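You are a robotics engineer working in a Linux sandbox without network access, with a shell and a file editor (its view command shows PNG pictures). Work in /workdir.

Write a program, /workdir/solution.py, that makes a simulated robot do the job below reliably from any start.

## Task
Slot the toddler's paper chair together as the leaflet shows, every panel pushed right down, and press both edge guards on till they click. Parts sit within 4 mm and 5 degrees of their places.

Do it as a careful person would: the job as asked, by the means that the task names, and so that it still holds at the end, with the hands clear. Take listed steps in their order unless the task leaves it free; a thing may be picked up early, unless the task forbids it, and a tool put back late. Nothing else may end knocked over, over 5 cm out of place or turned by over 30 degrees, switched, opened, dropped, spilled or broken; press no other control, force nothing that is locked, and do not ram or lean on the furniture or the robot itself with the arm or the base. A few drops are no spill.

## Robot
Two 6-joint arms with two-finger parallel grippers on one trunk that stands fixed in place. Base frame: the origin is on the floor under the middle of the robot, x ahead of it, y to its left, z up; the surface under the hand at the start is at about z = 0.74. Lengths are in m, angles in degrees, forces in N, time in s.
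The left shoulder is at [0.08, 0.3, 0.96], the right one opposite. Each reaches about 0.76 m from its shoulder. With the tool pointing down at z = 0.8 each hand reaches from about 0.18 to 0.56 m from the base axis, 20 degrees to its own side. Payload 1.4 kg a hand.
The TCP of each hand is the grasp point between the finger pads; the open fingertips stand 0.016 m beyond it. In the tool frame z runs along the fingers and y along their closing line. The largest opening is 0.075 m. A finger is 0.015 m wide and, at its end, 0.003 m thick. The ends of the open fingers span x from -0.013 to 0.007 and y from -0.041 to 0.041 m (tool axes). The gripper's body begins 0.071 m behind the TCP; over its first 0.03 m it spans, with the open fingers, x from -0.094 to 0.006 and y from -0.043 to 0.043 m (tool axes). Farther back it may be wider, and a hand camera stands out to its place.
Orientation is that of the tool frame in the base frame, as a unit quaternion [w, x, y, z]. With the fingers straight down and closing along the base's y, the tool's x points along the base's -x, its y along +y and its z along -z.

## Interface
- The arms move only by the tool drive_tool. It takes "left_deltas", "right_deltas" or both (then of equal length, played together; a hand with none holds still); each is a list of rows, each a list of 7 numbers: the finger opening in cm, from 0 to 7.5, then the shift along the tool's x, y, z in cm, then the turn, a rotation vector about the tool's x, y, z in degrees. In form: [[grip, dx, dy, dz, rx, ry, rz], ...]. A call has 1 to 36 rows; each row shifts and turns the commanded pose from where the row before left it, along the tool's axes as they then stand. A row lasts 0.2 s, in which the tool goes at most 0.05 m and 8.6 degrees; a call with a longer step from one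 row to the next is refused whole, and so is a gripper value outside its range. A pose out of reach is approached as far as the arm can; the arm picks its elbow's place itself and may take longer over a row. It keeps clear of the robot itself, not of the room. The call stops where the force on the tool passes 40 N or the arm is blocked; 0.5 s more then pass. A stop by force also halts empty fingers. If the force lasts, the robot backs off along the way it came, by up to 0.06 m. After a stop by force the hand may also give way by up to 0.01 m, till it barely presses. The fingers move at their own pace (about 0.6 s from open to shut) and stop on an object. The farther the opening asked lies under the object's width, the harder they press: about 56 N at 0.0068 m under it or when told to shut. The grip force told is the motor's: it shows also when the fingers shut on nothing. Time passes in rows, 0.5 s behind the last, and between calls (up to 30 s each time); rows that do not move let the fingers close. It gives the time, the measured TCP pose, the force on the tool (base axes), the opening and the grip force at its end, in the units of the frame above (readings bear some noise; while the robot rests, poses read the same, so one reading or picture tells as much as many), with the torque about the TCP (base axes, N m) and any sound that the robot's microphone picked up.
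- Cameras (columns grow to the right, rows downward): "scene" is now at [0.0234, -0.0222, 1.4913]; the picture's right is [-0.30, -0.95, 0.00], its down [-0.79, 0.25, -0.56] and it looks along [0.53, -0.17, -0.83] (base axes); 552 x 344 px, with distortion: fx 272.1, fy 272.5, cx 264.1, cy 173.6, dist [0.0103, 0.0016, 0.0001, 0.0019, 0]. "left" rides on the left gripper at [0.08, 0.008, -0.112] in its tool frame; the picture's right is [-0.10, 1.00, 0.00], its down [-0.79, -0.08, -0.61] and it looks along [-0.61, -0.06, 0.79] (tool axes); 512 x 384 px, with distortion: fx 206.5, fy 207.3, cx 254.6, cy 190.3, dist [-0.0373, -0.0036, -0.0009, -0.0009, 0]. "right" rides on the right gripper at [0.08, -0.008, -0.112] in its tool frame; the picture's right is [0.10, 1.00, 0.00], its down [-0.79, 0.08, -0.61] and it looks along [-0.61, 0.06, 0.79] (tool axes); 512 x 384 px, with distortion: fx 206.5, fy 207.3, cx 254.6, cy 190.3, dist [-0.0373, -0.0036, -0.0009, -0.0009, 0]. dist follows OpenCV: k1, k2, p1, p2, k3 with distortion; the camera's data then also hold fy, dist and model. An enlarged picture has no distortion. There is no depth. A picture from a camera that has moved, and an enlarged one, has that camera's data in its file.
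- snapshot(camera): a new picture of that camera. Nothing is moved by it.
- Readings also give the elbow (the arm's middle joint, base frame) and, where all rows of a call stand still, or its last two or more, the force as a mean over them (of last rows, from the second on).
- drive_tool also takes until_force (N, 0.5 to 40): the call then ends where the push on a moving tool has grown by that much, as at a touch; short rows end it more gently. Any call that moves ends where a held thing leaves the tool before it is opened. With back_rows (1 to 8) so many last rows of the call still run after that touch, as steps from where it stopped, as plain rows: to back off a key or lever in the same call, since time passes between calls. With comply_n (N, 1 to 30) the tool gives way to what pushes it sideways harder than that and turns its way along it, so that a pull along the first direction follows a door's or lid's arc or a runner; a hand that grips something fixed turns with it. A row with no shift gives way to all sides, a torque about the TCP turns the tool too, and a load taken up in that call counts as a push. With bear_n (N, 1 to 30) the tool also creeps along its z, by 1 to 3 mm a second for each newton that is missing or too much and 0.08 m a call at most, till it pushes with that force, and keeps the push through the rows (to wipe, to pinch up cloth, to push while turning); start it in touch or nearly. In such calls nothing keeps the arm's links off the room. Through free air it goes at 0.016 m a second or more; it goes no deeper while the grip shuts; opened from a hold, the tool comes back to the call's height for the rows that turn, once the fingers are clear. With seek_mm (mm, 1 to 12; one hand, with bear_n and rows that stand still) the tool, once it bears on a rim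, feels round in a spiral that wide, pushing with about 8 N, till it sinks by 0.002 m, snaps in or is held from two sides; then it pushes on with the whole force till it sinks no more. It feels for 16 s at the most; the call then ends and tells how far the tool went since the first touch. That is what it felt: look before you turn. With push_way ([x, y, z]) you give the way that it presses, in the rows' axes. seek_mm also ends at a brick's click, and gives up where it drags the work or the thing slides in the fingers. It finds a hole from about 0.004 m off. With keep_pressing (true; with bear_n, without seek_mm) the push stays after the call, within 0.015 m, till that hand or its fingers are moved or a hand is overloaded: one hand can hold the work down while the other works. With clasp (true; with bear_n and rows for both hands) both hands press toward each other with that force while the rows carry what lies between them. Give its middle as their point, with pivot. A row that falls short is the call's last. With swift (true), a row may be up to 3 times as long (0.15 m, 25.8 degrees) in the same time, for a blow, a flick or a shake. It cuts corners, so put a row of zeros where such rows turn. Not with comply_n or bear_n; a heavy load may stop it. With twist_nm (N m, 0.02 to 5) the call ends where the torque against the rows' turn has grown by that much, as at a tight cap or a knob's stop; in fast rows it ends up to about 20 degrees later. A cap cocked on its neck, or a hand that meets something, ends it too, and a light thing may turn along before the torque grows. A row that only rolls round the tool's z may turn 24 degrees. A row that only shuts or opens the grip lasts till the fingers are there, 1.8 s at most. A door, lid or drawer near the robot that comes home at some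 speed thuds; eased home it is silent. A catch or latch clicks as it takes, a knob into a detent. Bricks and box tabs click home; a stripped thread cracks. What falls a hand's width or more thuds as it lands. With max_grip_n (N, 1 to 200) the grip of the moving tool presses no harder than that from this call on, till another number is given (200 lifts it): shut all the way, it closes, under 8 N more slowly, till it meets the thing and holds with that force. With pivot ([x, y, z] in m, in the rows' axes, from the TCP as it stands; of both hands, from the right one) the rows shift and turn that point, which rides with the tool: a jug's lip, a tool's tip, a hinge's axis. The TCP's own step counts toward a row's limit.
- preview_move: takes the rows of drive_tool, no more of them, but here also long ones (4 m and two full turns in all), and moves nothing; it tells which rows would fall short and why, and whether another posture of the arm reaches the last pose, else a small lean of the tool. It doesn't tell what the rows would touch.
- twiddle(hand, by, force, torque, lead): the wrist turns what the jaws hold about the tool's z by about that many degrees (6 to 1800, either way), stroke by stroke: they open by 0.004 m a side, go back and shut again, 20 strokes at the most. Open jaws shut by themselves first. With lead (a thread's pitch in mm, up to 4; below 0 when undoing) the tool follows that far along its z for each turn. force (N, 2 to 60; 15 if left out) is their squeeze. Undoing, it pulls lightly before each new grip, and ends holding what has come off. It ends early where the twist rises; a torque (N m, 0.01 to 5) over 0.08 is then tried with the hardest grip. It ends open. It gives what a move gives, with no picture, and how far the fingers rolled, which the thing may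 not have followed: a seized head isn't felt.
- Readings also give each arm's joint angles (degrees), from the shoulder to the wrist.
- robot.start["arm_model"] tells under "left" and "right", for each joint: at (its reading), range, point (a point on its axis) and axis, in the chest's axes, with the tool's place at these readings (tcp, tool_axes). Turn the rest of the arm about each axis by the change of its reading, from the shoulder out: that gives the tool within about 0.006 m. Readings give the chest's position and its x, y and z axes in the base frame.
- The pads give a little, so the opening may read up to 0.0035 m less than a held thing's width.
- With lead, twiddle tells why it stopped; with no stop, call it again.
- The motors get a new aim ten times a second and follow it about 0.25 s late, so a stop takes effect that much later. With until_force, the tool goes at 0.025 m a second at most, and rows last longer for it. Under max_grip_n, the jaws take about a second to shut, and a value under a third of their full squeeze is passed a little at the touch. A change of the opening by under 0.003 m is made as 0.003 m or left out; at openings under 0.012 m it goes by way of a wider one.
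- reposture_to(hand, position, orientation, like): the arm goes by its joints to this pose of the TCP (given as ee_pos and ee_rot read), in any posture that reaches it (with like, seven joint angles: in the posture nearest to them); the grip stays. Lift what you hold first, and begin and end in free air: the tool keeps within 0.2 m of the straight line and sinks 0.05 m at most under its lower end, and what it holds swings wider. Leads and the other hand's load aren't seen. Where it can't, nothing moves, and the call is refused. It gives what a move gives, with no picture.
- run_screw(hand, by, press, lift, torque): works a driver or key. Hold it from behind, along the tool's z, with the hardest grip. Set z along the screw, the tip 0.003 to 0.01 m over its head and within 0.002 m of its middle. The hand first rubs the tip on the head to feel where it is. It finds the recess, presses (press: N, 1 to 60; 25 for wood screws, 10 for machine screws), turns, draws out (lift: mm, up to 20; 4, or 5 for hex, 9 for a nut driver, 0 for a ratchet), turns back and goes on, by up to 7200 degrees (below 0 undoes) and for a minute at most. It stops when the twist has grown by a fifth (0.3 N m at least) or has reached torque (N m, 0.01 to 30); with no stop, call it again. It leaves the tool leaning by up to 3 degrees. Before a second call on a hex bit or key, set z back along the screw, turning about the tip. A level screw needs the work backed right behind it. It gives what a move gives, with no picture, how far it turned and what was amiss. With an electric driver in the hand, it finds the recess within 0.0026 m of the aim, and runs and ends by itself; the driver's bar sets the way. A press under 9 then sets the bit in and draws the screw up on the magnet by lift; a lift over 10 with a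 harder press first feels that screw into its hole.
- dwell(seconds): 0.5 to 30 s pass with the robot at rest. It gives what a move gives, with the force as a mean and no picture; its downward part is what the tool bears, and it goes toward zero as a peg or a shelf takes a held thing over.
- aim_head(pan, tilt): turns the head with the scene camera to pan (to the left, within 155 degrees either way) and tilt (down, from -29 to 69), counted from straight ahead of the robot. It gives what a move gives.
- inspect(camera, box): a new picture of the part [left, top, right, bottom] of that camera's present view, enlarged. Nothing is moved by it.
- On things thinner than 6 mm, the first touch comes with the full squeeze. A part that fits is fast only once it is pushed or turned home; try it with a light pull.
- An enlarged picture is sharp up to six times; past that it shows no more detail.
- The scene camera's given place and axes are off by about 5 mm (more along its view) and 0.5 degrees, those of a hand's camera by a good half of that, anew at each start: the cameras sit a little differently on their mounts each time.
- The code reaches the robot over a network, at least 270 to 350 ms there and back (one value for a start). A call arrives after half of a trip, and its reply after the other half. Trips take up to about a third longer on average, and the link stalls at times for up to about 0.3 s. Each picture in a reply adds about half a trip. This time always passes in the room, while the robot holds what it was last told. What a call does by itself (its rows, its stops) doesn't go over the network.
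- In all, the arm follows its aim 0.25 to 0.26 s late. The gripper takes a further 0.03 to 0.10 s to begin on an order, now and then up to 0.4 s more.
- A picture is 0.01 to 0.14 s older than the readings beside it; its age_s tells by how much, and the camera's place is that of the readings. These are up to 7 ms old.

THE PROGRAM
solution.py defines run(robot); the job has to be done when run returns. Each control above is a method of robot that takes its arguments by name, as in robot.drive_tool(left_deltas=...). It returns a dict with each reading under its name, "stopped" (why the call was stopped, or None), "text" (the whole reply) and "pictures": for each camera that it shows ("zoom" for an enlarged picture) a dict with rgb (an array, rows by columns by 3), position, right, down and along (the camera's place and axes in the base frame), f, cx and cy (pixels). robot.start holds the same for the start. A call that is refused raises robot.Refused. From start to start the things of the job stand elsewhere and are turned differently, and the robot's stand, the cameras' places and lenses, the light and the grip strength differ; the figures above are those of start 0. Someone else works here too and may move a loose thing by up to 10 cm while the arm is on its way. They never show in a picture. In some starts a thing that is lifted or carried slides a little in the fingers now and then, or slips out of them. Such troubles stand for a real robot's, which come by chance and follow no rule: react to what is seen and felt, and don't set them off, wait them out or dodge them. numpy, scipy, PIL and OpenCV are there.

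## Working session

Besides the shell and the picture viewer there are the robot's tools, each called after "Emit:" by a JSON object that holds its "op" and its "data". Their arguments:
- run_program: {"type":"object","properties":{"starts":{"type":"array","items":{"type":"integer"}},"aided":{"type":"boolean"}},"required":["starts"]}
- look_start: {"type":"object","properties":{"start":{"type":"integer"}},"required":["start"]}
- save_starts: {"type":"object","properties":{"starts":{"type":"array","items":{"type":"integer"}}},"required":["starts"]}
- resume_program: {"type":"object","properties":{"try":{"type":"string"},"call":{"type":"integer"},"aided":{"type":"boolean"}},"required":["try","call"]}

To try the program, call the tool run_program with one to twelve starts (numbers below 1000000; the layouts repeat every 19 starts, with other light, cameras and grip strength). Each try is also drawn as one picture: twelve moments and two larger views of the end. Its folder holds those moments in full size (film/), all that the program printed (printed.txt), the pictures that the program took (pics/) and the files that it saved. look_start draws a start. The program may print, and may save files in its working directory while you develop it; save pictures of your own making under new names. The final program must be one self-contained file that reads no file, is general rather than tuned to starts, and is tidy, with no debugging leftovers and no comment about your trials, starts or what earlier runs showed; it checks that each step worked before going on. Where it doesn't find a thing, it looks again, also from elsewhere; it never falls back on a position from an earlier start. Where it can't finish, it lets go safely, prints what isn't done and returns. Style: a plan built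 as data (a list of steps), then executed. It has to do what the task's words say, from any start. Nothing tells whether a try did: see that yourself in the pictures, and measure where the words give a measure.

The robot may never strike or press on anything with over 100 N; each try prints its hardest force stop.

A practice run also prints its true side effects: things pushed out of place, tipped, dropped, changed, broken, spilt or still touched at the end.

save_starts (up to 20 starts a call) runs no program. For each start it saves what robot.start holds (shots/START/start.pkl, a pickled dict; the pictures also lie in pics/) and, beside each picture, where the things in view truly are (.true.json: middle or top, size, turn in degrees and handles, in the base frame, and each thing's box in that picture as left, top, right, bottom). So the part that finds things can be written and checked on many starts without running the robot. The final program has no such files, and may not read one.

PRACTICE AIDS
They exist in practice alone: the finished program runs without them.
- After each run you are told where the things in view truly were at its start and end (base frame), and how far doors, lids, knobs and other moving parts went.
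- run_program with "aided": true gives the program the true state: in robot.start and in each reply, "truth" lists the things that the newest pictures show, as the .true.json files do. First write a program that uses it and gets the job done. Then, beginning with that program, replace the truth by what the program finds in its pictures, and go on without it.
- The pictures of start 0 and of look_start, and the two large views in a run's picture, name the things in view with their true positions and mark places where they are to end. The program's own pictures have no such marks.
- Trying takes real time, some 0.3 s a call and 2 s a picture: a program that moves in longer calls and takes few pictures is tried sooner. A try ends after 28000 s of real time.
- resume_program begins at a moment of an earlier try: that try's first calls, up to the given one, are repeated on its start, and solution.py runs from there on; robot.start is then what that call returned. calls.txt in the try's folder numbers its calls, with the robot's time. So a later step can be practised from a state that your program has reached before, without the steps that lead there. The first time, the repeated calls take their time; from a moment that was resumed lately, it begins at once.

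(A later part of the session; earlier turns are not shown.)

```bash
cd /workdir/dev; cat src/70_panels.py src/75_slats.py
```

```text
# ---------------------------------------------------------------- slotting parts in from above

ALONG, ACROSS = 0, 1
SEATED_SPREAD = spread([1.2, 0.8, 5], [1.0, 1.5, 0.3])


def slotting_ease(cell, hand, part, place, grips):
    """For the two ways round in which a part fits its place, and for each grip: how easily a hand gets it there."""
    kind, obstacles = KINDS[part.shape], cell.fixtures(part)
    return np.array([hand.ease((raised(poses, kind.release), kind.width + 0.012, obstacles),
                               (raised(poses, kind.catches[0] + 0.025), kind.width, obstacles))
                     for poses in (tool_poses(cell.frame.T @ way, grips) for way in (place, place @ HALF_TURN))])


def slotting_grips(cell, hand, part, place):
    """The grips by the top with which a hand gets a part into its place, the best first."""
    grips = top_grips(part.shape)
    ease = slotting_ease(cell, hand, part, place, grips).max(0)
    return sorted((grip._replace(cost=grip.cost + 12 - e, final=True) for grip, e in zip(grips, ease) if e > 2),
                  key=lambda grip: grip.cost)


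def plan_top_grip(cell, hand, part, place):
    """The best grip for taking a part and slotting it in, and its ease."""
    kind, grips, plumb = KINDS[part.shape], top_grips(part.shape), righted(part, part.shape.hull[1, 2])
    if 3 * DEG < abs(lean_of(part)) < 20 * DEG:
        grips = grips + [grip._replace(T=plumb @ grip.T, back=part.T[2, :3], cost=grip.cost + 3) for grip in grips]
    poses = tool_poses(part.T, grips)
    ease = hand.ease((poses, kind.opening, cell.fixtures(part)), (raised(poses, 0.1), kind.opening, []),
                     (tool_poses(part.T, grips, 0.065), kind.opening, []))
    if not part.on and part.shape is not CHANNEL:
        ease[fingertip_gaps(cell, part, grips) < 1] = -99
    grips, ease = list(itertools.compress(grips, ease > -3)), ease[ease > -3]
    if not grips:
        return -99, None
    ease = np.minimum(ease, slotting_ease(cell, hand, part, place, grips).max(0))
    k = np.where(ease > 4, ease - 0.7 * np.array([grip.cost for grip in grips]), ease - 4).argmax()
    return ease[k], grips[k]._replace(final=True)


def post_watcher(cell, hand, spot, busy=(), steep=0.45):
    """Takes an idle hand to where its camera looks across the chair at a spot in it, clear of the busy bodies."""
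    if np.array_equal(hand.watching, spot):
        return
    random, count, target = np.random.default_rng(0), 5000, apply(cell.frame.T, spot)
    aside = random.uniform((-0.15, 0.13, 0.02), (0.03, 0.42, 0.22 + steep - 0.45), (count, 3)) * [1, hand.arm.sign, 1]
    eyes, distances = apply(cell.frame.T, spot + aside), np.linalg.norm(aside, axis=1)
    sights = unit(target - eyes)
    rays = unit(hand.camera.rays(random.uniform((0.22, 0.15), (0.78, 0.3), (count, 2)) * hand.camera.size))
    turns = (Rotation.from_rotvec(sights * random.uniform(-np.pi, np.pi, (count, 1)))
             * Rotation.from_rotvec(unit(np.cross(rays, sights)) * np.arccos((rays * sights).sum(1, keepdims=True))))
    poses = np.tile(np.eye(4), (count, 1, 1))
    poses[:, :3, :3], poses[:, :3, 3] = turns.as_matrix(), eyes - turns.apply(hand.camera.T[:3, 3])
    q, room = hand.offsets.reading(poses)
    costs = (7 * abs(aside[:, 0]) / distances + 8 * distances + 7 * steep * abs(aside[:, 2] / distances - steep)
             + 0.5 * np.linalg.norm(q - hand.joints(), axis=1) + 100 * (room < 6))
    best = np.argsort(costs)[:min(300, (room >= 6).sum())]
    if len(best):
        best = best[hand.room(q[best], [*cell.obstacles(hand), *busy], hand_balls(hand.opening)) > 0.035][:20]
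    if not len(best):
        raise Trouble(f"the {hand.side} hand finds no place to watch from")
    posts = apply(cell.frame.T, [(spot[0], y, spot[2]) for y in (-0.14, -0.1, 0.1, 0.14)])
    beside = apply(cell.frame.T, spot + np.outer((-0.017, 0.017), X))
    landmarks = apply(cell.frame.T, FRAME.middle[FRAME.middle[:, 2] > SEAT * MM])
    for k in best:
        own = hand.bodies(q[k])
        shown = hand.camera.holds(hand.camera.project(apply(inverse(poses[k]), landmarks)))
        costs[k] += (8 * hidden(beside, eyes[k], [*busy]).mean() + 2 * hidden(posts, cell.wide.T[:3, 3], own).sum()
                     - 3 * (shown & ~hidden(landmarks, eyes[k], [own[0], *busy])).mean())
    k = best[costs[best].argmin()]
    print("   watch", hand.side, (aside[k] / MM).round(), (q[k] / DEG).round(), round(costs[k], 1), len(best))
    hand.travel(q[k])
    hand.watching = spot


def holding(cell, hand, place, height=0.0):
    """The tool pose at which a hand holds its load so high above a place in the chair."""
    return raised(cell.frame.T @ place @ inverse(hand.hold), height)


def lower_in(cell, hand, place, catches, release, look_anew, within=3 * MM):
    """Lowers the held part into its slots in stages, to release above its place.

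    catches are the heights at which it can come down on a rim, each with the axis along which it is then likely off.
    There it is lifted a little, looked at and tried beside that spot.
    """
    part, beside, top = hand.load, np.zeros(3), catches[0][0]

    def above(height):
        return holding(cell, hand, place @ shift(beside), height)

    def lower(height):
        hand.straight(above(height), onward=True)
        print("   lowered", round(height / MM), (twist(cell.frame.T @ place, part.T) * [1e3, 1e3, 1e3, 57, 57, 57]).round(1))
        return twist(cell.frame.T @ place @ shift(beside), part.T)[:3]

    def passes(catch):
        goal = max(catch - 0.014, release)
        if hand.where()[2, 3] > above(catch + 0.009)[2, 3] and np.linalg.norm(lower(catch + 0.006)[:2]) > within / 2.5:
            lower(catch + 0.003)
        return any(lower(goal)[2] < max(goal + 0.004, catch - 0.007) for _ in range(2))

    hand.travel(shift(-cell.frame.T[:3, 0] * 0.01) @ above(top + 0.03 + 0.015 * hand.offsets.doubt(above(top))))
    close_in(hand, lambda: above(top + 0.014), look_anew, within)
    if part.shape is CHANNEL:  # the fingertips come down on its neighbours
        release = max(release, CHANNEL.hull[1, 2] - apply(inverse(hand.hold), FINGER_OUTLINE)[:, 2].min() + MM)
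    for catch, axis in catches:
        nudges = iter((0, 1, -1, 2, -2))
        while not passes(catch):
            hand.straight(above(catch + 0.014))
            nudge = next(nudges, None)
            if nudge is None:
                hand.straight(above(top + 0.02))
                raise Trouble(f"the {part.name} does not go into its slots")
            look_anew()
            beside[axis] = nudge * within
            hand.settle(above(catch + 0.014), within / 3)
    if catches[-1][0] - 0.014 > release + MM:
        lower(release)


def height_off(cell, part, place):
    """How far a part stands above or below its place, at its middle or halfway to an end."""
    points = part.shape.corners * [0.5, 0, 0]
    return abs(apply(part.T, points) - apply(cell.frame.T @ place, points))[:, 2].max()


def look_at_seat(cell, hand, part, place):
    """Finds a part that was let go at a place. Returns the share of its edges that agree."""
    views = cell.observe(hand, around(cell, part))
    return match(Freedom([part], part.T, SEATED_SPREAD), views, [part], cell.things, (0.3, 1, 3), 0.8)


def press_down(cell, part, place):
    """Presses with closed fingers on the top of a part, toward its higher end. Returns the hand that did it."""
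    options = list(itertools.product((0, 25, 75, 100), (-20, -10, 0, 10, 20, 30, 65, 75, 85), (90, -90)))
    top, end = part.shape.hull[1, 2], np.sign(part.T[2, 0]) or 1
    best_spot = 100 if abs(part.T[2, 0]) > DEG else 0
    touches = np.array([top_grip([end * spot * MM, 0, top], tilt * DEG, spin * DEG)
                        @ shift([0.002, 0, -0.015] if tilt < 45 else [-0.005, 0, -0.007]) for spot, tilt, spin in options])
    poses, costs = part.T @ touches, np.array([abs(tilt) / 30 + abs(spot - best_spot) / 40 for spot, tilt, _ in options])
    ease = np.array([hand.ease((raised(poses, 0.04), 0, []), (poses, 0, cell.fixtures(part))) for hand in cell.hands])
    h, k = np.unravel_index((ease - costs * (ease > 4) - 8 * (ease <= 4)).argmax(), ease.shape)
    if ease[h, k] < 0:
        raise Trouble(f"the top of the {part.name} cannot be reached")
    hand, touch = cell.hands[h], inverse(cell.frame.T) @ poses[k]
    cell.make_way(hand)
    hand.travel(raised(poses[k], 0.04), 0)
    close_in(hand, lambda: raised(cell.frame.T @ touch, 0.02), lambda: look(cell, hand, around(cell, part)))
    for height in (0.008, -0.006):
        hand.straight(raised(cell.frame.T @ touch, height), onward=True)
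    hand.push(-8 * Z)
    hand.rise(0.045)
    return hand


def see_home(cell, hand, part, place, find=look_at_seat, mend=press_down):
    """Makes sure that a part is right down in its slots."""
    for attempt in range(4):
        hand = mend(cell, part, place) if attempt else hand
        part.T = cell.frame.T @ place
        share = find(cell, hand, part, place)
        print("   seated", round(share, 2), (twist(cell.frame.T @ place, part.T) * [1e3, 1e3, 1e3, 57, 57, 57]).round(1))
        if share < 0.5:
            break
        if height_off(cell, part, place) < 3.2 * MM:
            return
    part.on = None
    raise Trouble(f"the {part.name} is not seen right down in its slots")


def take_by_top(cell, hand, parts, place):
    """Picks up the handiest of these parts, if the hand can slot it in with the same grip."""
    (ease, grip), part = max(((plan_top_grip(cell, hand, part, place), part) for part in parts),
                             key=lambda option: min(option[0][0], 6) + 100 * option[1].T[1, 3])
    if ease >= (0 if part.on or part.shape is CHANNEL and abs(lean_of(part)) < 30 * DEG else 4):
        print("   grip", hand.side, round(ease), round(grip.T[0, 3] / MM), round(np.arcsin(grip.T[0, 2]) / DEG), round(np.arcsin(grip.T[1, 2]) / DEG))
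        cell.make_way(hand)
        pick_up(cell, hand, part, grip)
    return part


def fetch(cell, name, place):
    """Gets a part of this name into a hand, by its top. One that has fallen over goes by both hands."""
    part = cell.holder() and cell.holder().load
    if not part:
        parts, hand = cell.waiting(name), getattr(cell, KINDS[SHAPES[name]].side)
        get_bearings(cell, hand, parts[0].on or parts[len(parts) // 2])
        part = take_by_top(cell, hand, parts, place)
        if not hand.load:
            get_bearings(cell, cell.other(hand), cell.frame)
            take_by_top(cell, cell.other(hand), [part], place)
    if not cell.holder() or not cell.holder().last_grip.final:
        pass_along(cell, part, {hand: slotting_grips(cell, hand, part, place) for hand in cell.hands})
        cell.make_way(cell.holder())


def slot_in(cell, name, place):
    """Lowers a cross bar, rib or channel into its slots."""
    kind = KINDS[SHAPES[name]]
    hand = getattr(cell, kind.side)
    if not cell.placed(name, place):
        fetch(cell, name, place)
        hand = cell.holder()
        part, grip = hand.load, hand.last_grip._replace(T=inverse(hand.hold))
        way = (place, place @ HALF_TURN)[slotting_ease(cell, hand, part, place, [grip]).argmax()]
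        lower_in(cell, hand, way, list(zip(kind.catches, (ACROSS, ALONG))), kind.release,
                 lambda: look(cell, hand, around(cell, part)))
        let_go(hand, cell.frame)
        part.T = cell.frame.T @ place
        hand.straight(raised(hand.where(), 0.055))
    see_home(cell, hand, cell.placed(name, place), place)


def around(cell, part):
    """Points that the scene camera should take in to show a part and the chair under it."""
    seat = list(itertools.product((-0.148, 0.148), (-0.125, 0.125), [SEAT * MM - 0.04]))
    return np.vstack([part.corners(), apply(cell.frame.T, seat)])


def cube_round(point, reach=0.03):
    return point + reach * np.array(list(itertools.product((-1, 1), repeat=3)))


def in_chair(x, y, z, turn=0):
    return pose(Z * turn * DEG, np.array([x, y, z]) * MM)


# ---------------------------------------------------------------- back slats

SLAT_WIDTH = 0.052
SLAT_NOTCH = 0.016
SLAT_RELEASE = 0.019
HELD_SLAT_SPREAD = spread(4, [1, 1, 1])
SEATED_SLAT_SPREAD = spread([2.5, 0.5, 3], [0.7, 0.8, 0.15])
SLAT_SEATS = [np.eye(4), *(shift([s * 0.005, 0, SLAT_NOTCH]) for s in (-1, 1)),  # home, beside its notches, one end up
              *(pose(Y * s * SLAT_NOTCH / 0.24, Z * SLAT_NOTCH / 2) for s in (-1, 1))]


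def slat_stroke(place):
    """How far above its place a slat is clear of its slots."""
    step_top = max(box[1, 2] for box in FRAME.boxes if abs(box[1, 0] - place[0, 3] + 4 * MM) < MM)
    return step_top + SLAT_WIDTH / 2 - place[2, 3]


def plan_edge_grips(cell, slat, place, pitch=5):
    """How easily the right hand gets a slat to its place, and its best grips for that, across the long edges.

    The fingers point only a little down, or the slat may topple between them.
    """
    grips = []
    for spot, swing in itertools.product(range(-30, 31, 15), range(-30, 31, 10)):
        T = backed(pose(Z * swing * DEG, X * spot * MM) @ pose(-X * (90 + pitch) * DEG) @ HALF_TURN, 0.004)
        grips.append(Grip(T, -T[:3, 2], SLAT_WIDTH, 0.075, EDGE_FORCE, abs(spot) / 15 + abs(swing) / 8, True))
    poses, obstacles = tool_poses(cell.frame.T @ place, grips), cell.fixtures(slat)
    lowest = raised(poses, SLAT_RELEASE + 0.006)  # the lower finger may come close to what is under it
    ease = cell.right.ease((lowest, SLAT_WIDTH + 0.006, obstacles),
                           (backed(lowest, 0.03), SLAT_WIDTH + 0.006, obstacles),
                           (raised(poses, slat_stroke(place) + 0.025), SLAT_WIDTH, obstacles))
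    costs = np.array([grip.cost for grip in grips]) + 2 * (12 - ease)
    order = np.argsort(costs)
    return ease[order[0]], [grips[k]._replace(cost=costs[k]) for k in order[:8] if costs[k] < costs.min() + 5]


def slot_mouth(place):
    """The middle of the upper end of a slat's left slot."""
    return np.array([place[0, 3], SIDE_Y * MM, place[2, 3] + slat_stroke(place) - SLAT_WIDTH / 2])


def watch_slat(cell, slat, place, sigma, guesses):
    """Measures a slat from beyond its left end. Returns the share of its edges that agree."""
    mouth = apply(cell.frame.T, slot_mouth(place))
    detail = np.vstack([slat.corners(), cube_round(mouth)])
    return cell.measure(cell.left, slat, sigma, around(cell, slat), detail, guesses)


def find_seated_slat(cell, _, slat, place):
    if cell.left.watching is None:
        cell.make_way(cell.left)
    post_watcher(cell, cell.left, slot_mouth(place))
    return watch_slat(cell, slat, place, SEATED_SLAT_SPREAD, SLAT_SEATS)


def watch_held_slat(cell, slat, place):
    if watch_slat(cell, slat, place, HELD_SLAT_SPREAD, SLAT_SEATS[:1]) < 0.55:
        raise Unclear(f"the {slat.name} is not seen over its slots")


def draw_out(hand):
    """Draws the lower finger from under a slat. It sinks meanwhile, so that it cannot bind and drag the chair along."""
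    T = hand.where()
    back = -unit(T[:3, 2] * [1, 1, 0])
    hand.straight(shift(0.016 * back - 0.004 * Z) @ T, 0.03, onward=True)
    print("   drawn", ((hand.where() - T)[:3, 3] / MM).round(1), round(-np.arcsin(T[2, 2]) / DEG))
    hand.straight(shift(0.012 * back) @ backed(hand.where(), 0.03), 0.05, onward=True)


def release_slat(cell, slat, place):
    """Shifts a slat in its slots till it stands over its notches, and lets it drop into them."""
    hand = cell.right
    for _ in range(3):
        watch_held_slat(cell, slat, place)
        off = twist(cell.frame.T @ place, slat.T)
        print("   over notches", (off * [1e3, 1e3, 1e3, 57, 57, 57]).round(1))
        if abs(off[0]) < 1.5 * MM:
            break
        hand.settle(shift(-off[0] * slat.T[:3, 0] + max(0, SLAT_RELEASE - off[2]) * Z) @ hand.where())
    let_go(hand, cell.frame, 0.004)
    slat.T = cell.frame.T @ place
    hand.opening += 0.003
    draw_out(hand)


def lower_slat(cell, slat, place):
    """Lowers a slat by its edges till the slots guide it, while the left hand watches."""
    hand, stroke = cell.right, slat_stroke(place)
    busy = hand.bodies_at(holding(cell, hand, place, stroke + 0.04), holding(cell, hand, place))
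    post_watcher(cell, cell.left, slot_mouth(place), busy)
    lower_in(cell, hand, place, [(stroke, ALONG), (stroke - SLAT_NOTCH, ACROSS)], SLAT_RELEASE,
             lambda: watch_held_slat(cell, slat, place))
    release_slat(cell, slat, place)


def mend_slat(cell, slat, place):
    """Presses a slat down; one that sits beside its notches is taken by the edges again and moved over them."""
    off, hand, balls = twist(cell.frame.T @ place, slat.T), cell.right, hand_balls(cell.right.opening)
    if clearance(carried(hand.where()[None], balls), balls[:, 3], [slat])[0] < 0.01:
        draw_out(hand)
        return hand
    if off[2] < SLAT_NOTCH - 0.004:
        return press_down(cell, slat, place)
    grip = plan_edge_grips(cell, slat, place, pitch=15)[1][0]
    hand.take(slat, grasp(cell, hand, slat, grip._replace(opening=SLAT_WIDTH + 0.012)))
    hand.settle(raised(hand.where(), 0.004))
    release_slat(cell, slat, place)
    return hand


def slot_slat(cell, name, place):
    """Brings a back slat to its slots by way of both hands."""
    if not cell.placed(name, place):
        slat = cell.waiting(name)[0]
        if not cell.right.load or not cell.right.last_grip.final:
            ease, grips = plan_edge_grips(cell, slat, place)
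            print("   edge grip", round(ease, 1))
            if ease < 0:
                raise Trouble(f"the place of the {name} cannot be reached")
            if slat.on is not cell.stand:
                grips += [grip._replace(T=HALF_TURN @ grip.T, back=HALF_TURN[:3, :3] @ grip.back) for grip in grips]
            pass_along(cell, slat, {cell.left: [], cell.right: grips})
        if cell.right.hold[2, 1] < 0:
            cell.right.take(slat, cell.right.hold @ HALF_TURN)
        lower_slat(cell, slat, place)
    see_home(cell, cell.left, cell.placed(name, place), place, find_seated_slat, mend_slat)
```

```bash
cd /workdir/dev; cat src/80_guards.py src/85_frame.py src/90_run.py
```

```text
# ---------------------------------------------------------------- edge guards

RESTS = [pose(X * roll * DEG, Z * height * MM) for roll, height in ((0, 8.5), (90, 6.5), (-90, 6.5), (180, 8.5))]
LYING_SPREAD = spread(2.5, 3)
SIDEWAYS_SPREAD = spread([3, 0.3, 3], [0.3, 1.5, 0.3])
GUARD_DEPTH = 0.012
CLICK_FORCES = (27, 33, 36, 38)


def floor_under(cell, view, patch):
    """The height of seat, stand or table, whichever the small thing in a patch of pixels lies on."""
    for body, height, half in ((cell.frame, SEAT_TOP, (0.135, 0.15)), (cell.stand, PLATE, STAND.hull[1, :2])):
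        floor = TABLE_TOP + height * MM
        local = apply(inverse(body.T), view.on_level(patch, floor + 0.008))
        seated = body is cell.stand or any(part.shape is CHANNEL for part in cell.group(body))
        if seated and (abs(local[:, :2]) < half).all(1).mean() > 0.25:
            return floor
    return TABLE_TOP


def green_spots(cell, view):
    """The pixels of each green patch that no known thing accounts for, largest first."""
    mask = (view.colour_map("green") > 0.4).astype(np.uint8)
    for body in cell.things:
        if body.colour == "green":
            outline = cv2.convexHull(view.project(body.corners()).astype(np.int32))
            cv2.fillConvexPoly(mask, outline, 0)
            cv2.polylines(mask, [outline], True, 0, 5)
    count, labels = cv2.connectedComponents(cv2.morphologyEx(mask, cv2.MORPH_OPEN, np.ones((2, 2), np.uint8)))
    spots = [np.argwhere(labels == k)[:, ::-1] for k in range(1, count)]
    depths = [apply(inverse(view.T), view.on_level(spot, TABLE_TOP))[:, 2].mean() for spot in spots]
    return sorted((spot for spot, depth in zip(spots, depths) if depth > 0 and 60 < len(spot) * (depth / MM / view.f) ** 2 < 2500),
                  key=len, reverse=True)


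def guard_faces(T, eye, rays):
    """For each ray, a number for the face of a guard that it meets; 0 for none."""
    start, rays = apply(inverse(T), eye), (rays @ T[:3, :3])[:, None] + 1e-9
    ends = (GUARD.boxes[:, 0] - start) / rays, (GUARD.boxes[:, 1] - start) / rays
    entries = np.minimum(*ends)
    depths = np.where(entries.max(2) < np.maximum(*ends).min(2), entries.max(2), 9)
    index, box = np.arange(len(rays)), depths.argmin(1)
    axis = entries[index, box].argmax(1)
    inner = abs(start[axis] + depths[index, box] * rays[index, 0, axis]) < GUARD.hull[1, axis] - MM
    return (depths[index, box] < 9) * (1 + axis + 3 * inner)


def seam_lead(view, T):
    """For a guard on its side: how much plainer a seam shows next to its closed edge, where it belongs, than opposite."""
    across = np.outer((1, -1), np.arange(3.25, 6.1, 0.25))[..., None, None] * Z
    points = apply(T, (across + np.linspace(-14, 14, 29)[:, None] * X + Y * 6.3 * T[2, 1]) * MM)
    tones = cv2.remap(view.tones[..., 1], view.project(points).reshape(-1, 29, 2).astype(np.float32), None, cv2.INTER_LINEAR)
    tones = tones.mean(1).reshape(2, -1)
    closed, opened = abs(2 * tones[:, 3:-3] - tones[:, 6:] - tones[:, :-6]).max(1)
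    return (closed - opened) * abs(T[2, 1])


def fit_guard(cell, view, spot):
    """The pose of a guard, on any of its faces at about a spot, that best explains the picture; and how well, up to 1."""
    outline = view.project(apply(spot, np.array(list(itertools.product((-25, 25), (-14, 14), (0, 19)))) * MM))
    pixels = np.argwhere(cv2.fillConvexPoly(np.zeros(view.size[::-1]), cv2.convexHull(outline.astype(np.int32)), 1))[:, ::-1]
    pixels, eye = pixels[::len(pixels) // 4000 + 1], view.T[:3, 3]
    others = [body for body in cell.things + view.covers if body.on or body.shape is not GUARD]
    pixels = pixels[~hidden(view.on_level(pixels, spot[2, 3] + 0.017), eye, others)]
    red, tone, _ = view.tones[pixels[:, 1], pixels[:, 0]].T
    green, rays = np.clip((tone - red - 0.2) / 0.15, 0, 1), view.rays(pixels)

    def merit(T):
        faces = guard_faces(T, eye, rays)
        means = np.bincount(faces, green * tone, 7) / (np.bincount(faces, green, 7) + 1e-6)
        means[4:] = means[4:].clip(None, means[1:4].max() - 0.4)
        alike = np.exp(-((tone - means[faces]) / 0.3) ** 2)
        return (green * (faces > 0) * alike).sum() / (np.maximum(green, faces > 0).sum() + 1e-6)

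    fits = []
    for rest, swing in itertools.product(RESTS, (-15, 15)):
        T = spot @ pose(Z * swing * DEG)
        best = merit(T @ rest)
        for size in (3, 3, 3, 1.5, 1.5, 1.5, 0.7, 0.7, 0.3):
            for step in np.vstack([np.diag(spread(size, 3 * size))[[0, 1, 5]] * sign for sign in (1, -1)]):
                value = merit(moved(T, step) @ rest)
                if value > best:
                    best, T = value, moved(T, step)
        fits.append((best + 4 * np.clip(seam_lead(view, T @ rest), -0.03, 0), T @ rest))
    print("   fits", np.round([max(a[0], b[0]) for a, b in zip(fits[::2], fits[1::2])], 2))
    return max(fits, key=lambda fit: fit[0])


def spot_of(cell, view, patch):
    """The place and direction of a small long patch, on what it lies on."""
    floor = floor_under(cell, view, patch)
    points = view.on_level(patch, floor + 0.01)[:, :2]
    along = np.linalg.eigh(np.cov(points.T))[1][:, 1]
    return pose(Z * np.arctan2(along[1], along[0]), [*points.mean(0), floor])


def note_guards(cell, view, enlarged):
    """Adds the guards that a view shows to the known things. enlarged gives a closer view of some points."""
    for patch in green_spots(cell, view)[:4]:
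        if cell.missing("guard") > 0:
            close = enlarged(view.on_level(patch, TABLE_TOP))
            for spot in [spot_of(cell, close, patch) for patch in green_spots(cell, close)[:2]]:
                merit, T = fit_guard(cell, close, spot)
                print("   guard", round(merit, 2), T[:3, 3].round(3), round(heading(T) / DEG), T[2, :3].round(1))
                if merit > 0.72:
                    cell.things.append(Body("guard", GUARD, T, "green"))


def find_guards(cell):
    """Finds the guards that lie loose: at the stand's front, farther round, and where the chair hides them from the head."""
    cell.things = [b for b in cell.things if b.on or b.shape is not GUARD]
    for body, x, half in ((cell.stand, -0.1, 0.13), (cell.frame, 0, 0.25), (cell.stand, 0, 0.28), (cell.frame, 0, 0.6)):
        if cell.missing("guard") > 0:
            square = apply(body.T, list(itertools.product((x - half, x + half), (-half, half), [0])))
            note_guards(cell, cell.head_view(square), cell.head_view)
    for x, hand in itertools.product((0.15, -0.03), cell.hands):
        if all(b.on for b in cell.things if b.shape is GUARD):
            with contextlib.suppress(Trouble):
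                post_watcher(cell, hand, np.array([x, hand.arm.sign * 0.14, 0.02]), steep=0.8)
                note_guards(cell, cell.observe(hand, cell.frame.corners())[0], functools.partial(cell.hand_view, hand))
            hand.park()
    return cell.waiting("guard")


def guard_grips():
    """Tool poses on a guard by its sides or ends, the openings that they need, and what each costs."""
    options = list(itertools.product((0, 180, 90, -90), range(-180, 180, 10)))
    grips = np.array([backed(top_grip([0, 0, 0], tilt * DEG, spin * DEG), 0.011) for spin, tilt in options])
    return grips, np.array([0.013 if spin in (0, 180) else 0.036 for spin, _ in options])


def clear_of(floor, poses, gap=1.5 * MM):
    """Tool poses raised where the fingers would come closer to a floor than gap."""
    poses = np.array(poses).reshape(-1, 4, 4)
    poses[:, 2, 3] += (floor + gap - carried(poses, FINGER_OUTLINE)[..., 2].min(1)).clip(0, 0.008)
    return poses


def bottom_of(T):
    return apply(T, GUARD.corners)[:, 2].min()


def plan_guard_move(cell, guard, place):
    """The next move on the easiest way of a guard to its post: hand, grip, width, and where to set it down.

    It may have to be stood on the seat and taken anew, to turn it over or to reach the post.
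    """
    grips, widths = guard_grips()
    spots = [(x, y) for x in (-115, -60) for y in (-90, -30, 30, 90)]
    rests = [guard.T, *(cell.frame.T @ place @ way for way in (np.eye(4), HALF_TURN))]
    rests += [cell.frame.T @ in_chair(x, y, SEAT_TOP, yaw) @ rest
              for (x, y), yaw, rest in itertools.product(spots, range(0, 360, 20), RESTS[:3]) if x < -100 or yaw % 60 == 0]
    poses = np.array([clear_of(bottom_of(T), T @ grips) for T in rests])
    obstacles, costs = cell.fixtures(guard), np.full((2, len(rests), len(grips)), np.inf)
    for (h, hand), width in itertools.product(enumerate(cell.hands), set(widths)):
        some = poses[:, widths == width].reshape(-1, 4, 4)
        ease = hand.ease((raised(some, 0.035), width + 0.024, []), (some, width + 0.024, obstacles)).reshape(len(rests), -1)
        costs[h][:, widths == width] = np.where(ease > 2, 6 / ease.clip(2, 9) + (width > 0.02) * 0.2, np.inf)
    for h, post, g in zip(*np.nonzero(np.isfinite(costs[:, 1:3]))):
        hand = cell.hands[h]
        q = hand.offsets.reading(poses[1 + post, g])[0][0]
        costs[h, 1 + post, g] += 25 * np.linalg.norm(twist(*hand.arm.forward([q, hand.leaning(q, -10 * Z)])[0])[:3])
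    to_go = np.full(len(rests), np.inf)
    to_go[1:3] = 0
    for _ in range(3):
        onward = costs + to_go[:, None]
        whole = costs + onward.min(1, keepdims=True) + 1
        to_go[3:] = whole.min((0, 2))[3:]
    h, g = np.unravel_index(whole[:, 0].argmin(), (2, len(grips)))
    if guard.on:
        h, g = cell.hands.index(guard.on), np.einsum("nij,ji->n", grips[:, :3, :3], guard.on.hold[:3, :3]).argmax()
    rest = 1 + onward[h, 1:, g].argmin()
    if not np.isfinite(onward[h, rest, g] if guard.on else whole[h, 0, g]):
        raise Trouble("no way is found to bring a guard to its post")
    return cell.hands[h], grips[g], widths[g], inverse(cell.frame.T) @ rests[rest]


def look_at_guard(cell, hand, guard):
    middle = guard.T[:3, 3]
    look(cell, hand, cube_round(middle, 0.08), [] if hand.load else [(guard, LYING_SPREAD)], cube_round(middle))


def at_guard(guard, grip, height=0.0):
    return raised(clear_of(bottom_of(guard.T), raised(guard.T @ grip, -0.002))[0], height)


def take_guard(cell, hand, guard, grip, width):
    hand.travel(at_guard(guard, grip, 0.04), width + 0.024)
    close_in(hand, lambda: at_guard(guard, grip, 0.028), lambda: look_at_guard(cell, hand, guard), 4 * MM)
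    reach_for(hand, guard, at_guard(guard, grip))
    hand.take(guard, close_on(hand, guard, Grip(grip, Z, width, width + 0.024, 200, 0)))
    hand.straight(raised(hand.where(), 0.04))


def set_guard_down(cell, hand, guard, rest):
    def at_rest(height=0.0):
        return raised(clear_of(bottom_of(cell.frame.T @ rest), cell.frame.T @ rest @ inverse(hand.hold))[0], height)

    hand.travel(at_rest(0.035))
    with contextlib.suppress(Unclear):
        close_in(hand, lambda: at_rest(0.02), lambda: look_at_guard(cell, hand, guard), 6 * MM)
    hand.straight(at_rest(-0.002), until_force=8)
    let_go(hand, None, 0.02)
    hand.straight(raised(hand.where(), 0.035))


def watch_guard(cell, watcher, guard):
    middle = guard.T[:3, 3]
    if cell.measure(watcher, guard, SIDEWAYS_SPREAD, cube_round(middle, 0.08), cube_round(middle, 0.04)) < 0.45:
        raise Unclear("the guard is not seen over its post")


def click_guard_on(cell, hand, guard, place):
    """Sets the held guard on its post while the other hand watches, and pushes ever harder till it clicks."""
    watcher = cell.other(hand)

    def above(height):
        return holding(cell, hand, place, height)

    def look_anew():
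        look_at_guard(cell, hand, guard)
        watch_guard(cell, watcher, guard)

    def set_on():
        lower_in(cell, hand, place, [(GUARD_DEPTH, ACROSS)], 0.001, look_anew, 1.5 * MM)

    def centre():
        for within in (1.8, 1.8, 2.2, 3):
            watch_guard(cell, watcher, guard)
            tell("on")
            along, _, up = twist(cell.frame.T @ place, guard.T)[:3]
            if abs(along) < within * MM and up < 0.007:
                return
            if abs(along) > 0.005:
                hand.rise(0.03)
                set_on()
            else:
                for height in (0.006, 0.005, 0):
                    hand.straight(above(height), onward=True)
        raise Trouble("the guard does not sit on its post")

    def level():
        """Lets the guard settle on its post between loosened fingers, and takes it again."""
        along = twist(cell.frame.T @ place, guard.T)[0]
        let_go(hand, None, 0.008)
        guard.T = cell.frame.T @ place @ shift([along, 0, 0.002])
        hand.settle(at_guard(guard, hand.last_grip.T), 2 * MM)
        hand.take(guard, close_on(hand, guard, hand.last_grip))

    def tell(*what):
        print("   press", *what, (twist(cell.frame.T @ place, guard.T) * [1e3, 1e3, 1e3, 57, 57, 57]).round(1), hand.tells("contact_force"), cell.heard)

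    cell.heard = ""
    post_watcher(cell, watcher, place[:3, 3], hand.bodies_at(above(0.06), above(0)))
    set_on()
    for force in CLICK_FORCES:
        centre()
        if force > CLICK_FORCES[0]:
            level()
            centre()
        hand.push(force * cell.frame.T[:3, :3] @ [-0.05, -0.07 * np.sign(place[1, 3]), -1])
        tell(force)
        if "snap" in cell.heard or "click" in cell.heard:
            let_go(hand, cell.frame, 0.02)
            guard.T = cell.frame.T @ place
            return hand.rise(0.035)
    raise Trouble("the guard does not click")


def choose_guard(cell, place):
    """The guard in a hand, or else the nearest one that can be brought to a post; and its next move."""
    if cell.holder():
        return cell.holder().load, plan_guard_move(cell, cell.holder().load, place)
    for hand in cell.hands:
        hand.park()
    for guard in sorted(find_guards(cell), key=lambda guard: np.linalg.norm((guard.T - cell.frame.T @ place)[1:3, 3])):
        with contextlib.suppress(Trouble):
            return guard, plan_guard_move(cell, guard, place)
    raise Trouble("no guard can be brought to its post")


def put_guard_on(cell, _, place):
    """Brings a guard to a post, by way of the seat where need be, and presses it on."""
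    for _ in range(6):
        if cell.placed("guard", place):
            return
        guard, (hand, grip, width, rest) = choose_guard(cell, place)
        print("   move", hand.side, width, grip[:3, 2].round(2), rest[:3, 3].round(3), round(heading(rest) / DEG), rest[2, :3].round())
        if not hand.load:
            take_guard(cell, hand, guard, grip, width)
        if rest[2, 3] > 0.3:
            click_guard_on(cell, hand, guard, rest)
        else:
            set_guard_down(cell, hand, guard, rest)
    raise Trouble("the guard does not get to its post")


# ---------------------------------------------------------------- pulling the frame within reach

FOOTPRINT = np.array([(x, y, 5) for x in np.linspace(-148, 148, 16) for y in (-SIDE_Y - 3, SIDE_Y + 3)]) * MM


def step_ease(cell, step):
    """How easily a step can be done with the frame where it is now."""
    if step.do is put_guard_on:
        grips, widths = guard_grips()
        poses = cell.frame.T @ step.place @ grips[widths < 0.02]
        return max(hand.ease((raised(poses, 0.03), 0.03, []), (poses, 0.03, cell.fixtures())).max() for hand in cell.hands)
    parts = cell.waiting(step.part)
    if step.do is slot_slat:
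        return plan_edge_grips(cell, parts[0], step.place)[0]
    things = cell.things
    part = sorted(parts, key=lambda part: part.T[1, 3])[-1 if step.place[0, 3] < -0.1 else 0]
    cell.things = [b for b in things if b is part or not b.on]
    ease = plan_top_grip(cell, getattr(cell, KINDS[part.shape].side), part, step.place)[0]
    cell.things = things
    return ease


def best_frame_pose(cell, steps):
    """The nearest pose with a free way to it at which the frame is in easy reach for all steps and well on the table.

    Returns None if that is where it stands.
    """
    home, steps, chair = cell.frame.T, list(steps), cell.group(cell.frame)
    neighbours = [b for b in cell.fixtures() if b is not TABLE and b not in chair]
    outline = np.vstack([FOOTPRINT, FOOTPRINT + Z * 0.035, *(apply(inverse(home), part.corners()) for part in chair[1:])])

    def gap(poses):
        return clearance(carried(poses, outline), np.zeros(len(outline)), neighbours)

    moves = np.array(list(itertools.product(range(-195, 91, 15), range(-45, 46, 15), [0], [0], [0], range(-28, 29, 4))))
    ways = np.array([[moved(home, move * spread(share, share)) for move in moves] for share in (0.3, 0.65, 1)])
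    overhang = cell.edge - carried(ways[-1], FOOTPRINT)[..., 0].min(1)
    overhang -= 0.02 if chair[1:] else 0.085  # the empty frame has its weight at the back
    costs = np.hypot(moves[:, 0], moves[:, 1]) / 40 + abs(moves[:, 5]) / 12 + moves.any(1) + overhang.clip(0) / 0.014
    free = np.min([gap(poses) for poses in ways], axis=0) >= min(0.014, gap(home[None])[0] - 2 * MM)
    best = -np.inf, None
    for k in sorted(np.flatnonzero(free), key=costs.item):
        merit = 10 - costs[k]
        for step in steps[:]:
            if merit <= best[0]:
                break
            cell.put(cell.frame, ways[-1, k])
            ease = step_ease(cell, step) - costs[k] + 2 * (not moves[k].any())
            if ease < merit:
                merit = ease
                steps.sort(key=lambda other: other is not step)
        if merit > best[0]:
            best = merit, ways[-1, k] if moves[k].any() else None
    cell.put(cell.frame, home)
    print("   frame", round(best[0], 1), best[1] is not None and (twist(home, best[1]) * [1e3, 1e3, 1e3, 57, 57, 57]).round())
    return best[1]


def drag_frame(cell, goal):
    """Takes the frame by the top edge of a side and slides it over the table."""
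    options = list(itertools.product((-58.5, -8.5), range(-20, 61, 10), (0, 180)))
    choices = []
    for hand in cell.hands:
        grips = np.array([top_grip(np.array([x, hand.arm.sign * SIDE_Y, SEAT - 8]) * MM, tilt * DEG, spin * DEG)
                          for x, tilt, spin in options])
        others = [body for body in cell.fixtures() if body not in cell.group(cell.frame)]
        ease = hand.ease((raised(cell.frame.T @ grips, 0.075), 0.026, []), (cell.frame.T @ grips, 0.026, cell.fixtures()),
                         (goal @ grips, 0.026, others))
        choices += [(e - abs(tilt - 20) / 20 + x / 50, hand, grip) for e, grip, (x, tilt, _) in zip(ease, grips, options)]
    _, hand, grip = max(choices, key=lambda choice: choice[0])
    cell.make_way(hand)
    get_bearings(cell, hand, cell.frame)
    start = cell.frame.T
    grasp(cell, hand, cell.frame, Grip(grip, Z, 0.006, 0.026, 200, 0))
    hand.straight(goal @ inverse(start) @ hand.offsets.true(hand.aim())[0][0], until_force=20)
    hand.grip(0.026)
    cell.put(cell.frame, goal)
    hand.straight(raised(hand.where(), 0.05))
    hand.park()
    cell.survey()


def place_frame(cell, *_):
    """Looks the table over, and slides the frame if a place in it is out of reach or if it juts out over the table."""
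    if not cell.beyond:
        cell.survey()
    for _ in range(3):
        goal = best_frame_pose(cell, [s for s in PLAN if s.place is not None and not cell.placed(s.part, s.place)])
        if goal is None:
            return
        drag_frame(cell, goal)
        print("   dragged", (twist(goal, cell.frame.T) * [1e3, 1e3, 1e3, 57, 57, 57]).round())


# ---------------------------------------------------------------- the plan

def still_there(cell, step):
    """Whether the scene camera shows the part of a step in its place; the seat hides bars and ribs."""
    part = cell.placed(step.part, step.place)
    if not part or part.shape in (BAR, RIB):
        return bool(part)
    probe, others = Body(part.name, part.shape, part.T), [body for body in cell.things if body is not part]
    share = match(Freedom([probe], probe.T, spread([1, 1, 2], 0.6)), [cell.head_view(part.corners())], [probe], others, (0.3, 1), 0.8)
    print("   checked", step.part, round(share, 2), (twist(part.T, probe.T) * [1e3, 1e3, 1e3, 57, 57, 57]).round(1))
    if share < 0.45 and part.shape is GUARD:
        part.on = None
    return share > 0.45 and height_off(cell, probe, step.place) < 3.2 * MM


def check_chair(cell, *_):
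    """With the hands clear, looks every part over, and sees to one that is not in its place any more."""
    for hand in cell.hands:
        hand.park()
    cell.survey()
    for step in PLAN:
        if step.place is not None and not still_there(cell, step):
            step.do(cell, step.part, step.place)
            step_back(cell)


Step = collections.namedtuple("Step", "part do place")
TRIES = 5
PLAN = [
    Step("frame", place_frame, None),
    Step("rear bar", slot_in, in_chair(BAR_X[1], 0, 109, 90)),
    Step("frame", place_frame, None),
    Step("front bar", slot_in, in_chair(BAR_X[0], 0, 109, 90)),
    Step("right rib", slot_in, in_chair(-33.5, RIB_Y[0], 119)),
    Step("middle rib", slot_in, in_chair(-33.5, RIB_Y[1], 119)),
    Step("left rib", slot_in, in_chair(-33.5, RIB_Y[2], 119)),
    *(Step("channel", slot_in, in_chair(x, 0, 133.5, 90)) for x in CHANNEL_X),
    *(Step(f"{colour} slat", slot_slat, in_chair(x, 0, foot + 10, -90))
      for colour, x, foot in zip(("green", "yellow", "red"), SLAT_X, SLAT_FOOT)),
    *(Step("guard", put_guard_on, in_chair(131.5, y, 340.5)) for y in (-SIDE_Y, SIDE_Y)),
    Step("whole chair", check_chair, None),
]


def shed(cell, hand):
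    """Lowers and lets go a part that slipped and was caught again in some unknown way."""
    poses = np.array([raised(hand.where(), -depth) for depth in np.arange(0, 0.2, 0.01)])
    free = np.cumprod(hand.ease((poses, 0.075, cell.obstacles(hand))) > 10).sum()
    hand.straight(poses[max(0, free - 2)], until_force=8)
    hand.grip(0.075)


def step_back(cell):
    """Takes the hands out of the way: upward, but backward from astride a slat."""
    for hand in cell.hands:
        if not hand.load and not hand.opening and hand.tells("opening") > 3 * MM and hand.grip(0) > 3 * MM:
            shed(cell, hand)
        if not hand.parked() and hand.watching is None:
            with contextlib.suppress(Trouble):
                if abs(hand.where()[2, 1]) > 0.7 and not hand.load:
                    hand.withdraw(-0.05 * hand.where()[:3, 2], until_force=20)
                else:
                    hand.rise(0.06, until_force=20)
    first, second = sorted(cell.hands, key=lambda hand: hand.watching is None)
    with contextlib.suppress(Trouble):
        first.park()
    second.park()
    first.park()


def set_aside(cell, hand):
    """Puts what a hand still holds down on a free part of the table."""
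    part = hand.load
    places = np.array([pose(Z * yaw * DEG, [x, y, 0]) @ pose(rest[:3, :3]) for rest in (RESTS[0], part.T) for x, y, yaw in itertools.product(
        np.arange(cell.edge + 0.1, 0.62, 0.04), np.arange(-0.6, 0.6, 0.04), range(0, 360, 30))])
    places[:, 2, 3] = TABLE_TOP + 0.015 - carried(places, part.shape.corners)[..., 2].min(1)
    obstacles, poses = cell.fixtures(part), places @ inverse(hand.hold)
    ease = np.minimum(hand.ease((poses, hand.width + 0.012, obstacles)),
                      clearance(carried(places, part.shape.balls), part.shape.balls[:, 3], obstacles) / MM)
    if ease.max() < 0:
        raise Trouble(f"no free place is found for the {part.name}")
    hand.travel(raised(poses[ease.argmax()], 0.02))
    hand.straight(raised(poses[ease.argmax()], -0.015), until_force=8)
    let_go(hand, None)


def carry_out(cell, step):
    """Does a step; after a trouble, steps back, finds everything anew and tries again."""
    misses = 0
    for attempt in range(TRIES):
        try:
            if attempt:
                step_back(cell)
                cell.survey()
            step.do(cell, step.part, step.place)
            return True
        except (Trouble, ValueError) as trouble:
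            print(f"{step.part}: {trouble}")
            misses += attempt and isinstance(trouble, Missing)
            if misses == 2:
                break
    return False


def give_up(cell, steps):
    for hand in cell.hands:
        with contextlib.suppress(Trouble, ValueError):
            step_back(cell)
            if hand.load:
                set_aside(cell, hand)
                step_back(cell)
    print("Not done:", ", ".join(step.part for step in steps))


def run(robot):
    cell = Cell(robot)
    cell.open_view()
    for index, step in enumerate(PLAN):
        if not carry_out(cell, step):
            return give_up(cell, PLAN[index:])
    print("The chair is slotted together and both guards have clicked on.")
```

```bash
cd /workdir/dev; grep -n 'print("   \|tell(' src/*.py | cut -c1-60 | wc -l; awk 'length > 120 {c++} END {print c}' src/*.py; awk 'length > 130 {c++} END {print c}' src/*.py; grep -n '"table"' src/*.py | cut -c1-140; cat x3.py; cat devwrap.py | head -90
```

```text
25
63
14
src/30_vision.py:6:    "green": (-0.5, 0.37, 0.2, 0.2), "grey": (0.0, -0.03, 0.07, 0.1), "table": (-0.12, 0.07, 0.08, 0.1)}
src/60_cell.py:6:TABLE = Body("table", Shape([((-300, 1500), (-1500, 1500), (640, 740))]), np.eye(4))


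def run(robot):
    cell=_cell(robot)
    try:
        if not _CK and not cell.beyond: cell.open_view()
        for k in range(getattr(cell,'next',0),len(PLAN)):
            print('   ####',k,PLAN[k].part)
            if not carry_out(cell,PLAN[k]):
                give_up(cell,PLAN[k:]); break
            cell.next=k+1; _check(cell,str(k))
        else: print('done')
    except Exception: print(_tb.format_exc()[-500:])
    _rel(cell)

# ================================================================ DEV ONLY
import pickle as _pk, time as _tm, base64 as _b64, traceback as _tb, sys as _sys, types as _ty, io as _io
_SH = dict(FRAME=FRAME, BAR=BAR, RIB=RIB, SLAT=SLAT, CHANNEL=CHANNEL, GUARD=GUARD, STAND=STAND, CAMERA_BOOM=CAMERA_BOOM)
_CL = {k: v for k, v in list(globals().items()) if isinstance(v, type) and v.__module__ == Body.__module__}
class _P(_pk.Pickler):
    def persistent_id(s, o):
        if isinstance(o, Shape):
            for k, v in _SH.items():
                if o is v: return 'S' + k
        if isinstance(o, type) and _CL.get(o.__name__) is o: return 'C' + o.__name__
        if isinstance(o, _Rob): return 'R'
    def reducer_override(s, o):
        if type(o) is View:
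            d = {k: v for k, v in o.__dict__.items() if k not in ('maps', 'tones', 'rgb')}
            return _blank, (), dict(d, png=cv2.imencode('.png', o.rgb)[1].tobytes())
        return NotImplemented
def _blank(): return View.__new__(View)
def _set(s, d):
    s.__dict__.update(d); s.rgb = cv2.imdecode(np.frombuffer(s.__dict__.pop('png'), 'u1'), 1); s.maps = {}
    s.tones = cv2.GaussianBlur(np.log(s.rgb.astype(np.float32) + 12), (0, 0), 0.8)
View.__setstate__ = _set
_P.persistent_id0 = _P.persistent_id
_P.persistent_id = lambda s, o: 'B' if o is _blank else _P.persistent_id0(s, o)
def _dumps(o):
    f = _io.BytesIO(); _P(f, 4).dump(o); return f.getvalue()
def _loads(b, rob=None):
    u = _pk.Unpickler(_io.BytesIO(b))
    u.persistent_load = lambda k: _blank if k == 'B' else rob if k == 'R' else _SH[k[1:]] if k[0] == 'S' else _CL[k[1:]]
    return u.load()
class _Rob:
    def __init__(s, robot):
        s.robot, s.start, s.Refused, s.n, s.truth, s.log = robot, robot.start, robot.Refused, 0, robot.start.get('truth'), open('log.pkl', 'ab')
        s.notes = open('notes.txt', 'a')
    def __getattr__(s, name):
        def f(**k):
            s.n += 1
            r = getattr(s.robot, name)(**k)
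            if r.get('pictures') and r.get('truth'): s.truth = r['truth']
            c = _DEV.get('cell')
            _pk.dump((s.n, name, k, {a: b for a, b in r.items() if a != 'pictures'}, c and [h.command for h in c.hands]), s.log); s.log.flush()
            if r.get('stopped') or any(w in r.get('text', '').lower() for w in ('sound', 'click', 'thud', 'leant', 'out of reach', 'slid', 'left the', 'heard')) or 'now the measured' in r.get('text', ''):
                _note('call', s.n, name, [l[:200] for l in r['text'].split('\n') if not l.startswith(('left', 'right', 'chest', 'head', 'clock'))])
            return r
        return f
_DEV = {}
_print0 = print
def print(*a, **k):
    if 'rob' not in _DEV: return _print0(*a, **k)
    _note(*a)
    if not str(a[0] if a else '').startswith('   '): _print0(*a, **k)
def _note(*a):
    r = _DEV['rob']; r.notes.write(' '.join(map(str, a)) + '\n'); r.notes.flush()
def _tw(v): return ' '.join('%.1f' % x for x in v * [1e3, 1e3, 1e3, 57.3, 57.3, 57.3])
_observe0 = Cell.observe
def _observe(s, hand, *a, **k):
    T0, H0, F0 = hand.where(), hand.hold, s.frame.T
    taken = []
    for m in ('hand_view', 'head_view'):
        def g(*a, m=m, **k):
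            v = getattr(Cell, m)(s, *a, **k); taken.append(v)
            if m == 'head_view':
                keep = {x: s.__dict__.pop(x) for x in ('hand_view', 'head_view', 'wide')}; rd = s.reading; s.reading = _lite(rd)
                open('obs%03d.pkl' % s.robot.n, 'wb').write(_dumps((s, hand, taken, obs_args)))
                s.__dict__.update(keep); s.reading = rd
            return v
        setattr(s, m, g)
    obs_args = (a, k)
    try:
        return _observe0(s, hand, *a, **k)
    finally:
        del s.hand_view, s.head_view
        st = [b for b in s.things if b.on is not hand]
        ag = lambda v, b: '%.2f/%d' % agreement(v, b, s.things)
        fo = [hand.load] if hand.load else [a[3]] if len(a) > 3 else [p for p, _ in (a[1] if len(a) > 1 else k.get('loose', ()))]
        _note('obs', s.robot.n, hand.side[0], 'hand', _tw(twist(T0, hand.where())), '| hold', _tw(twist(inverse(H0), inverse(hand.hold))) if hand.load else '',
              '| all', ag(taken[:-1], st), ag(taken[-1:], st), 'part', ag(taken[:-1], fo), ag(taken[-1:], fo), '| fr', _tw(twist(F0, s.frame.T))[:9])
Cell.observe = _observe
def _lite(r): return {k: v for k, v in r.items() if k != 'pictures'}
def _check(cell, tag):
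    rd = cell.reading; cell.reading = _lite(rd)
    open('ck_%s.pkl' % tag, 'wb').write(_dumps(cell)); cell.reading = rd
    _note('== checkpoint', tag, 'call', cell.robot.n, 'clock', rd.get('clock'), _tm.strftime('%H:%M:%S'))
def _cell(robot):
    rob = _DEV['rob'] = _Rob(robot)
    if _CK:
        cs = [(_loads(_b64.b64decode(b), rob), n) for b, n in _CK]
        cell, rob.n = min(cs, key=lambda c: abs(c[0].reading['clock'] - robot.start['clock']) + 100 * sum(np.abs(np.subtract(c[0].reading[k], robot.start[k])).sum() for k in ('left_ee_pos', 'right_ee_pos')))
        cell.reading.update(robot.start)
    else:
```

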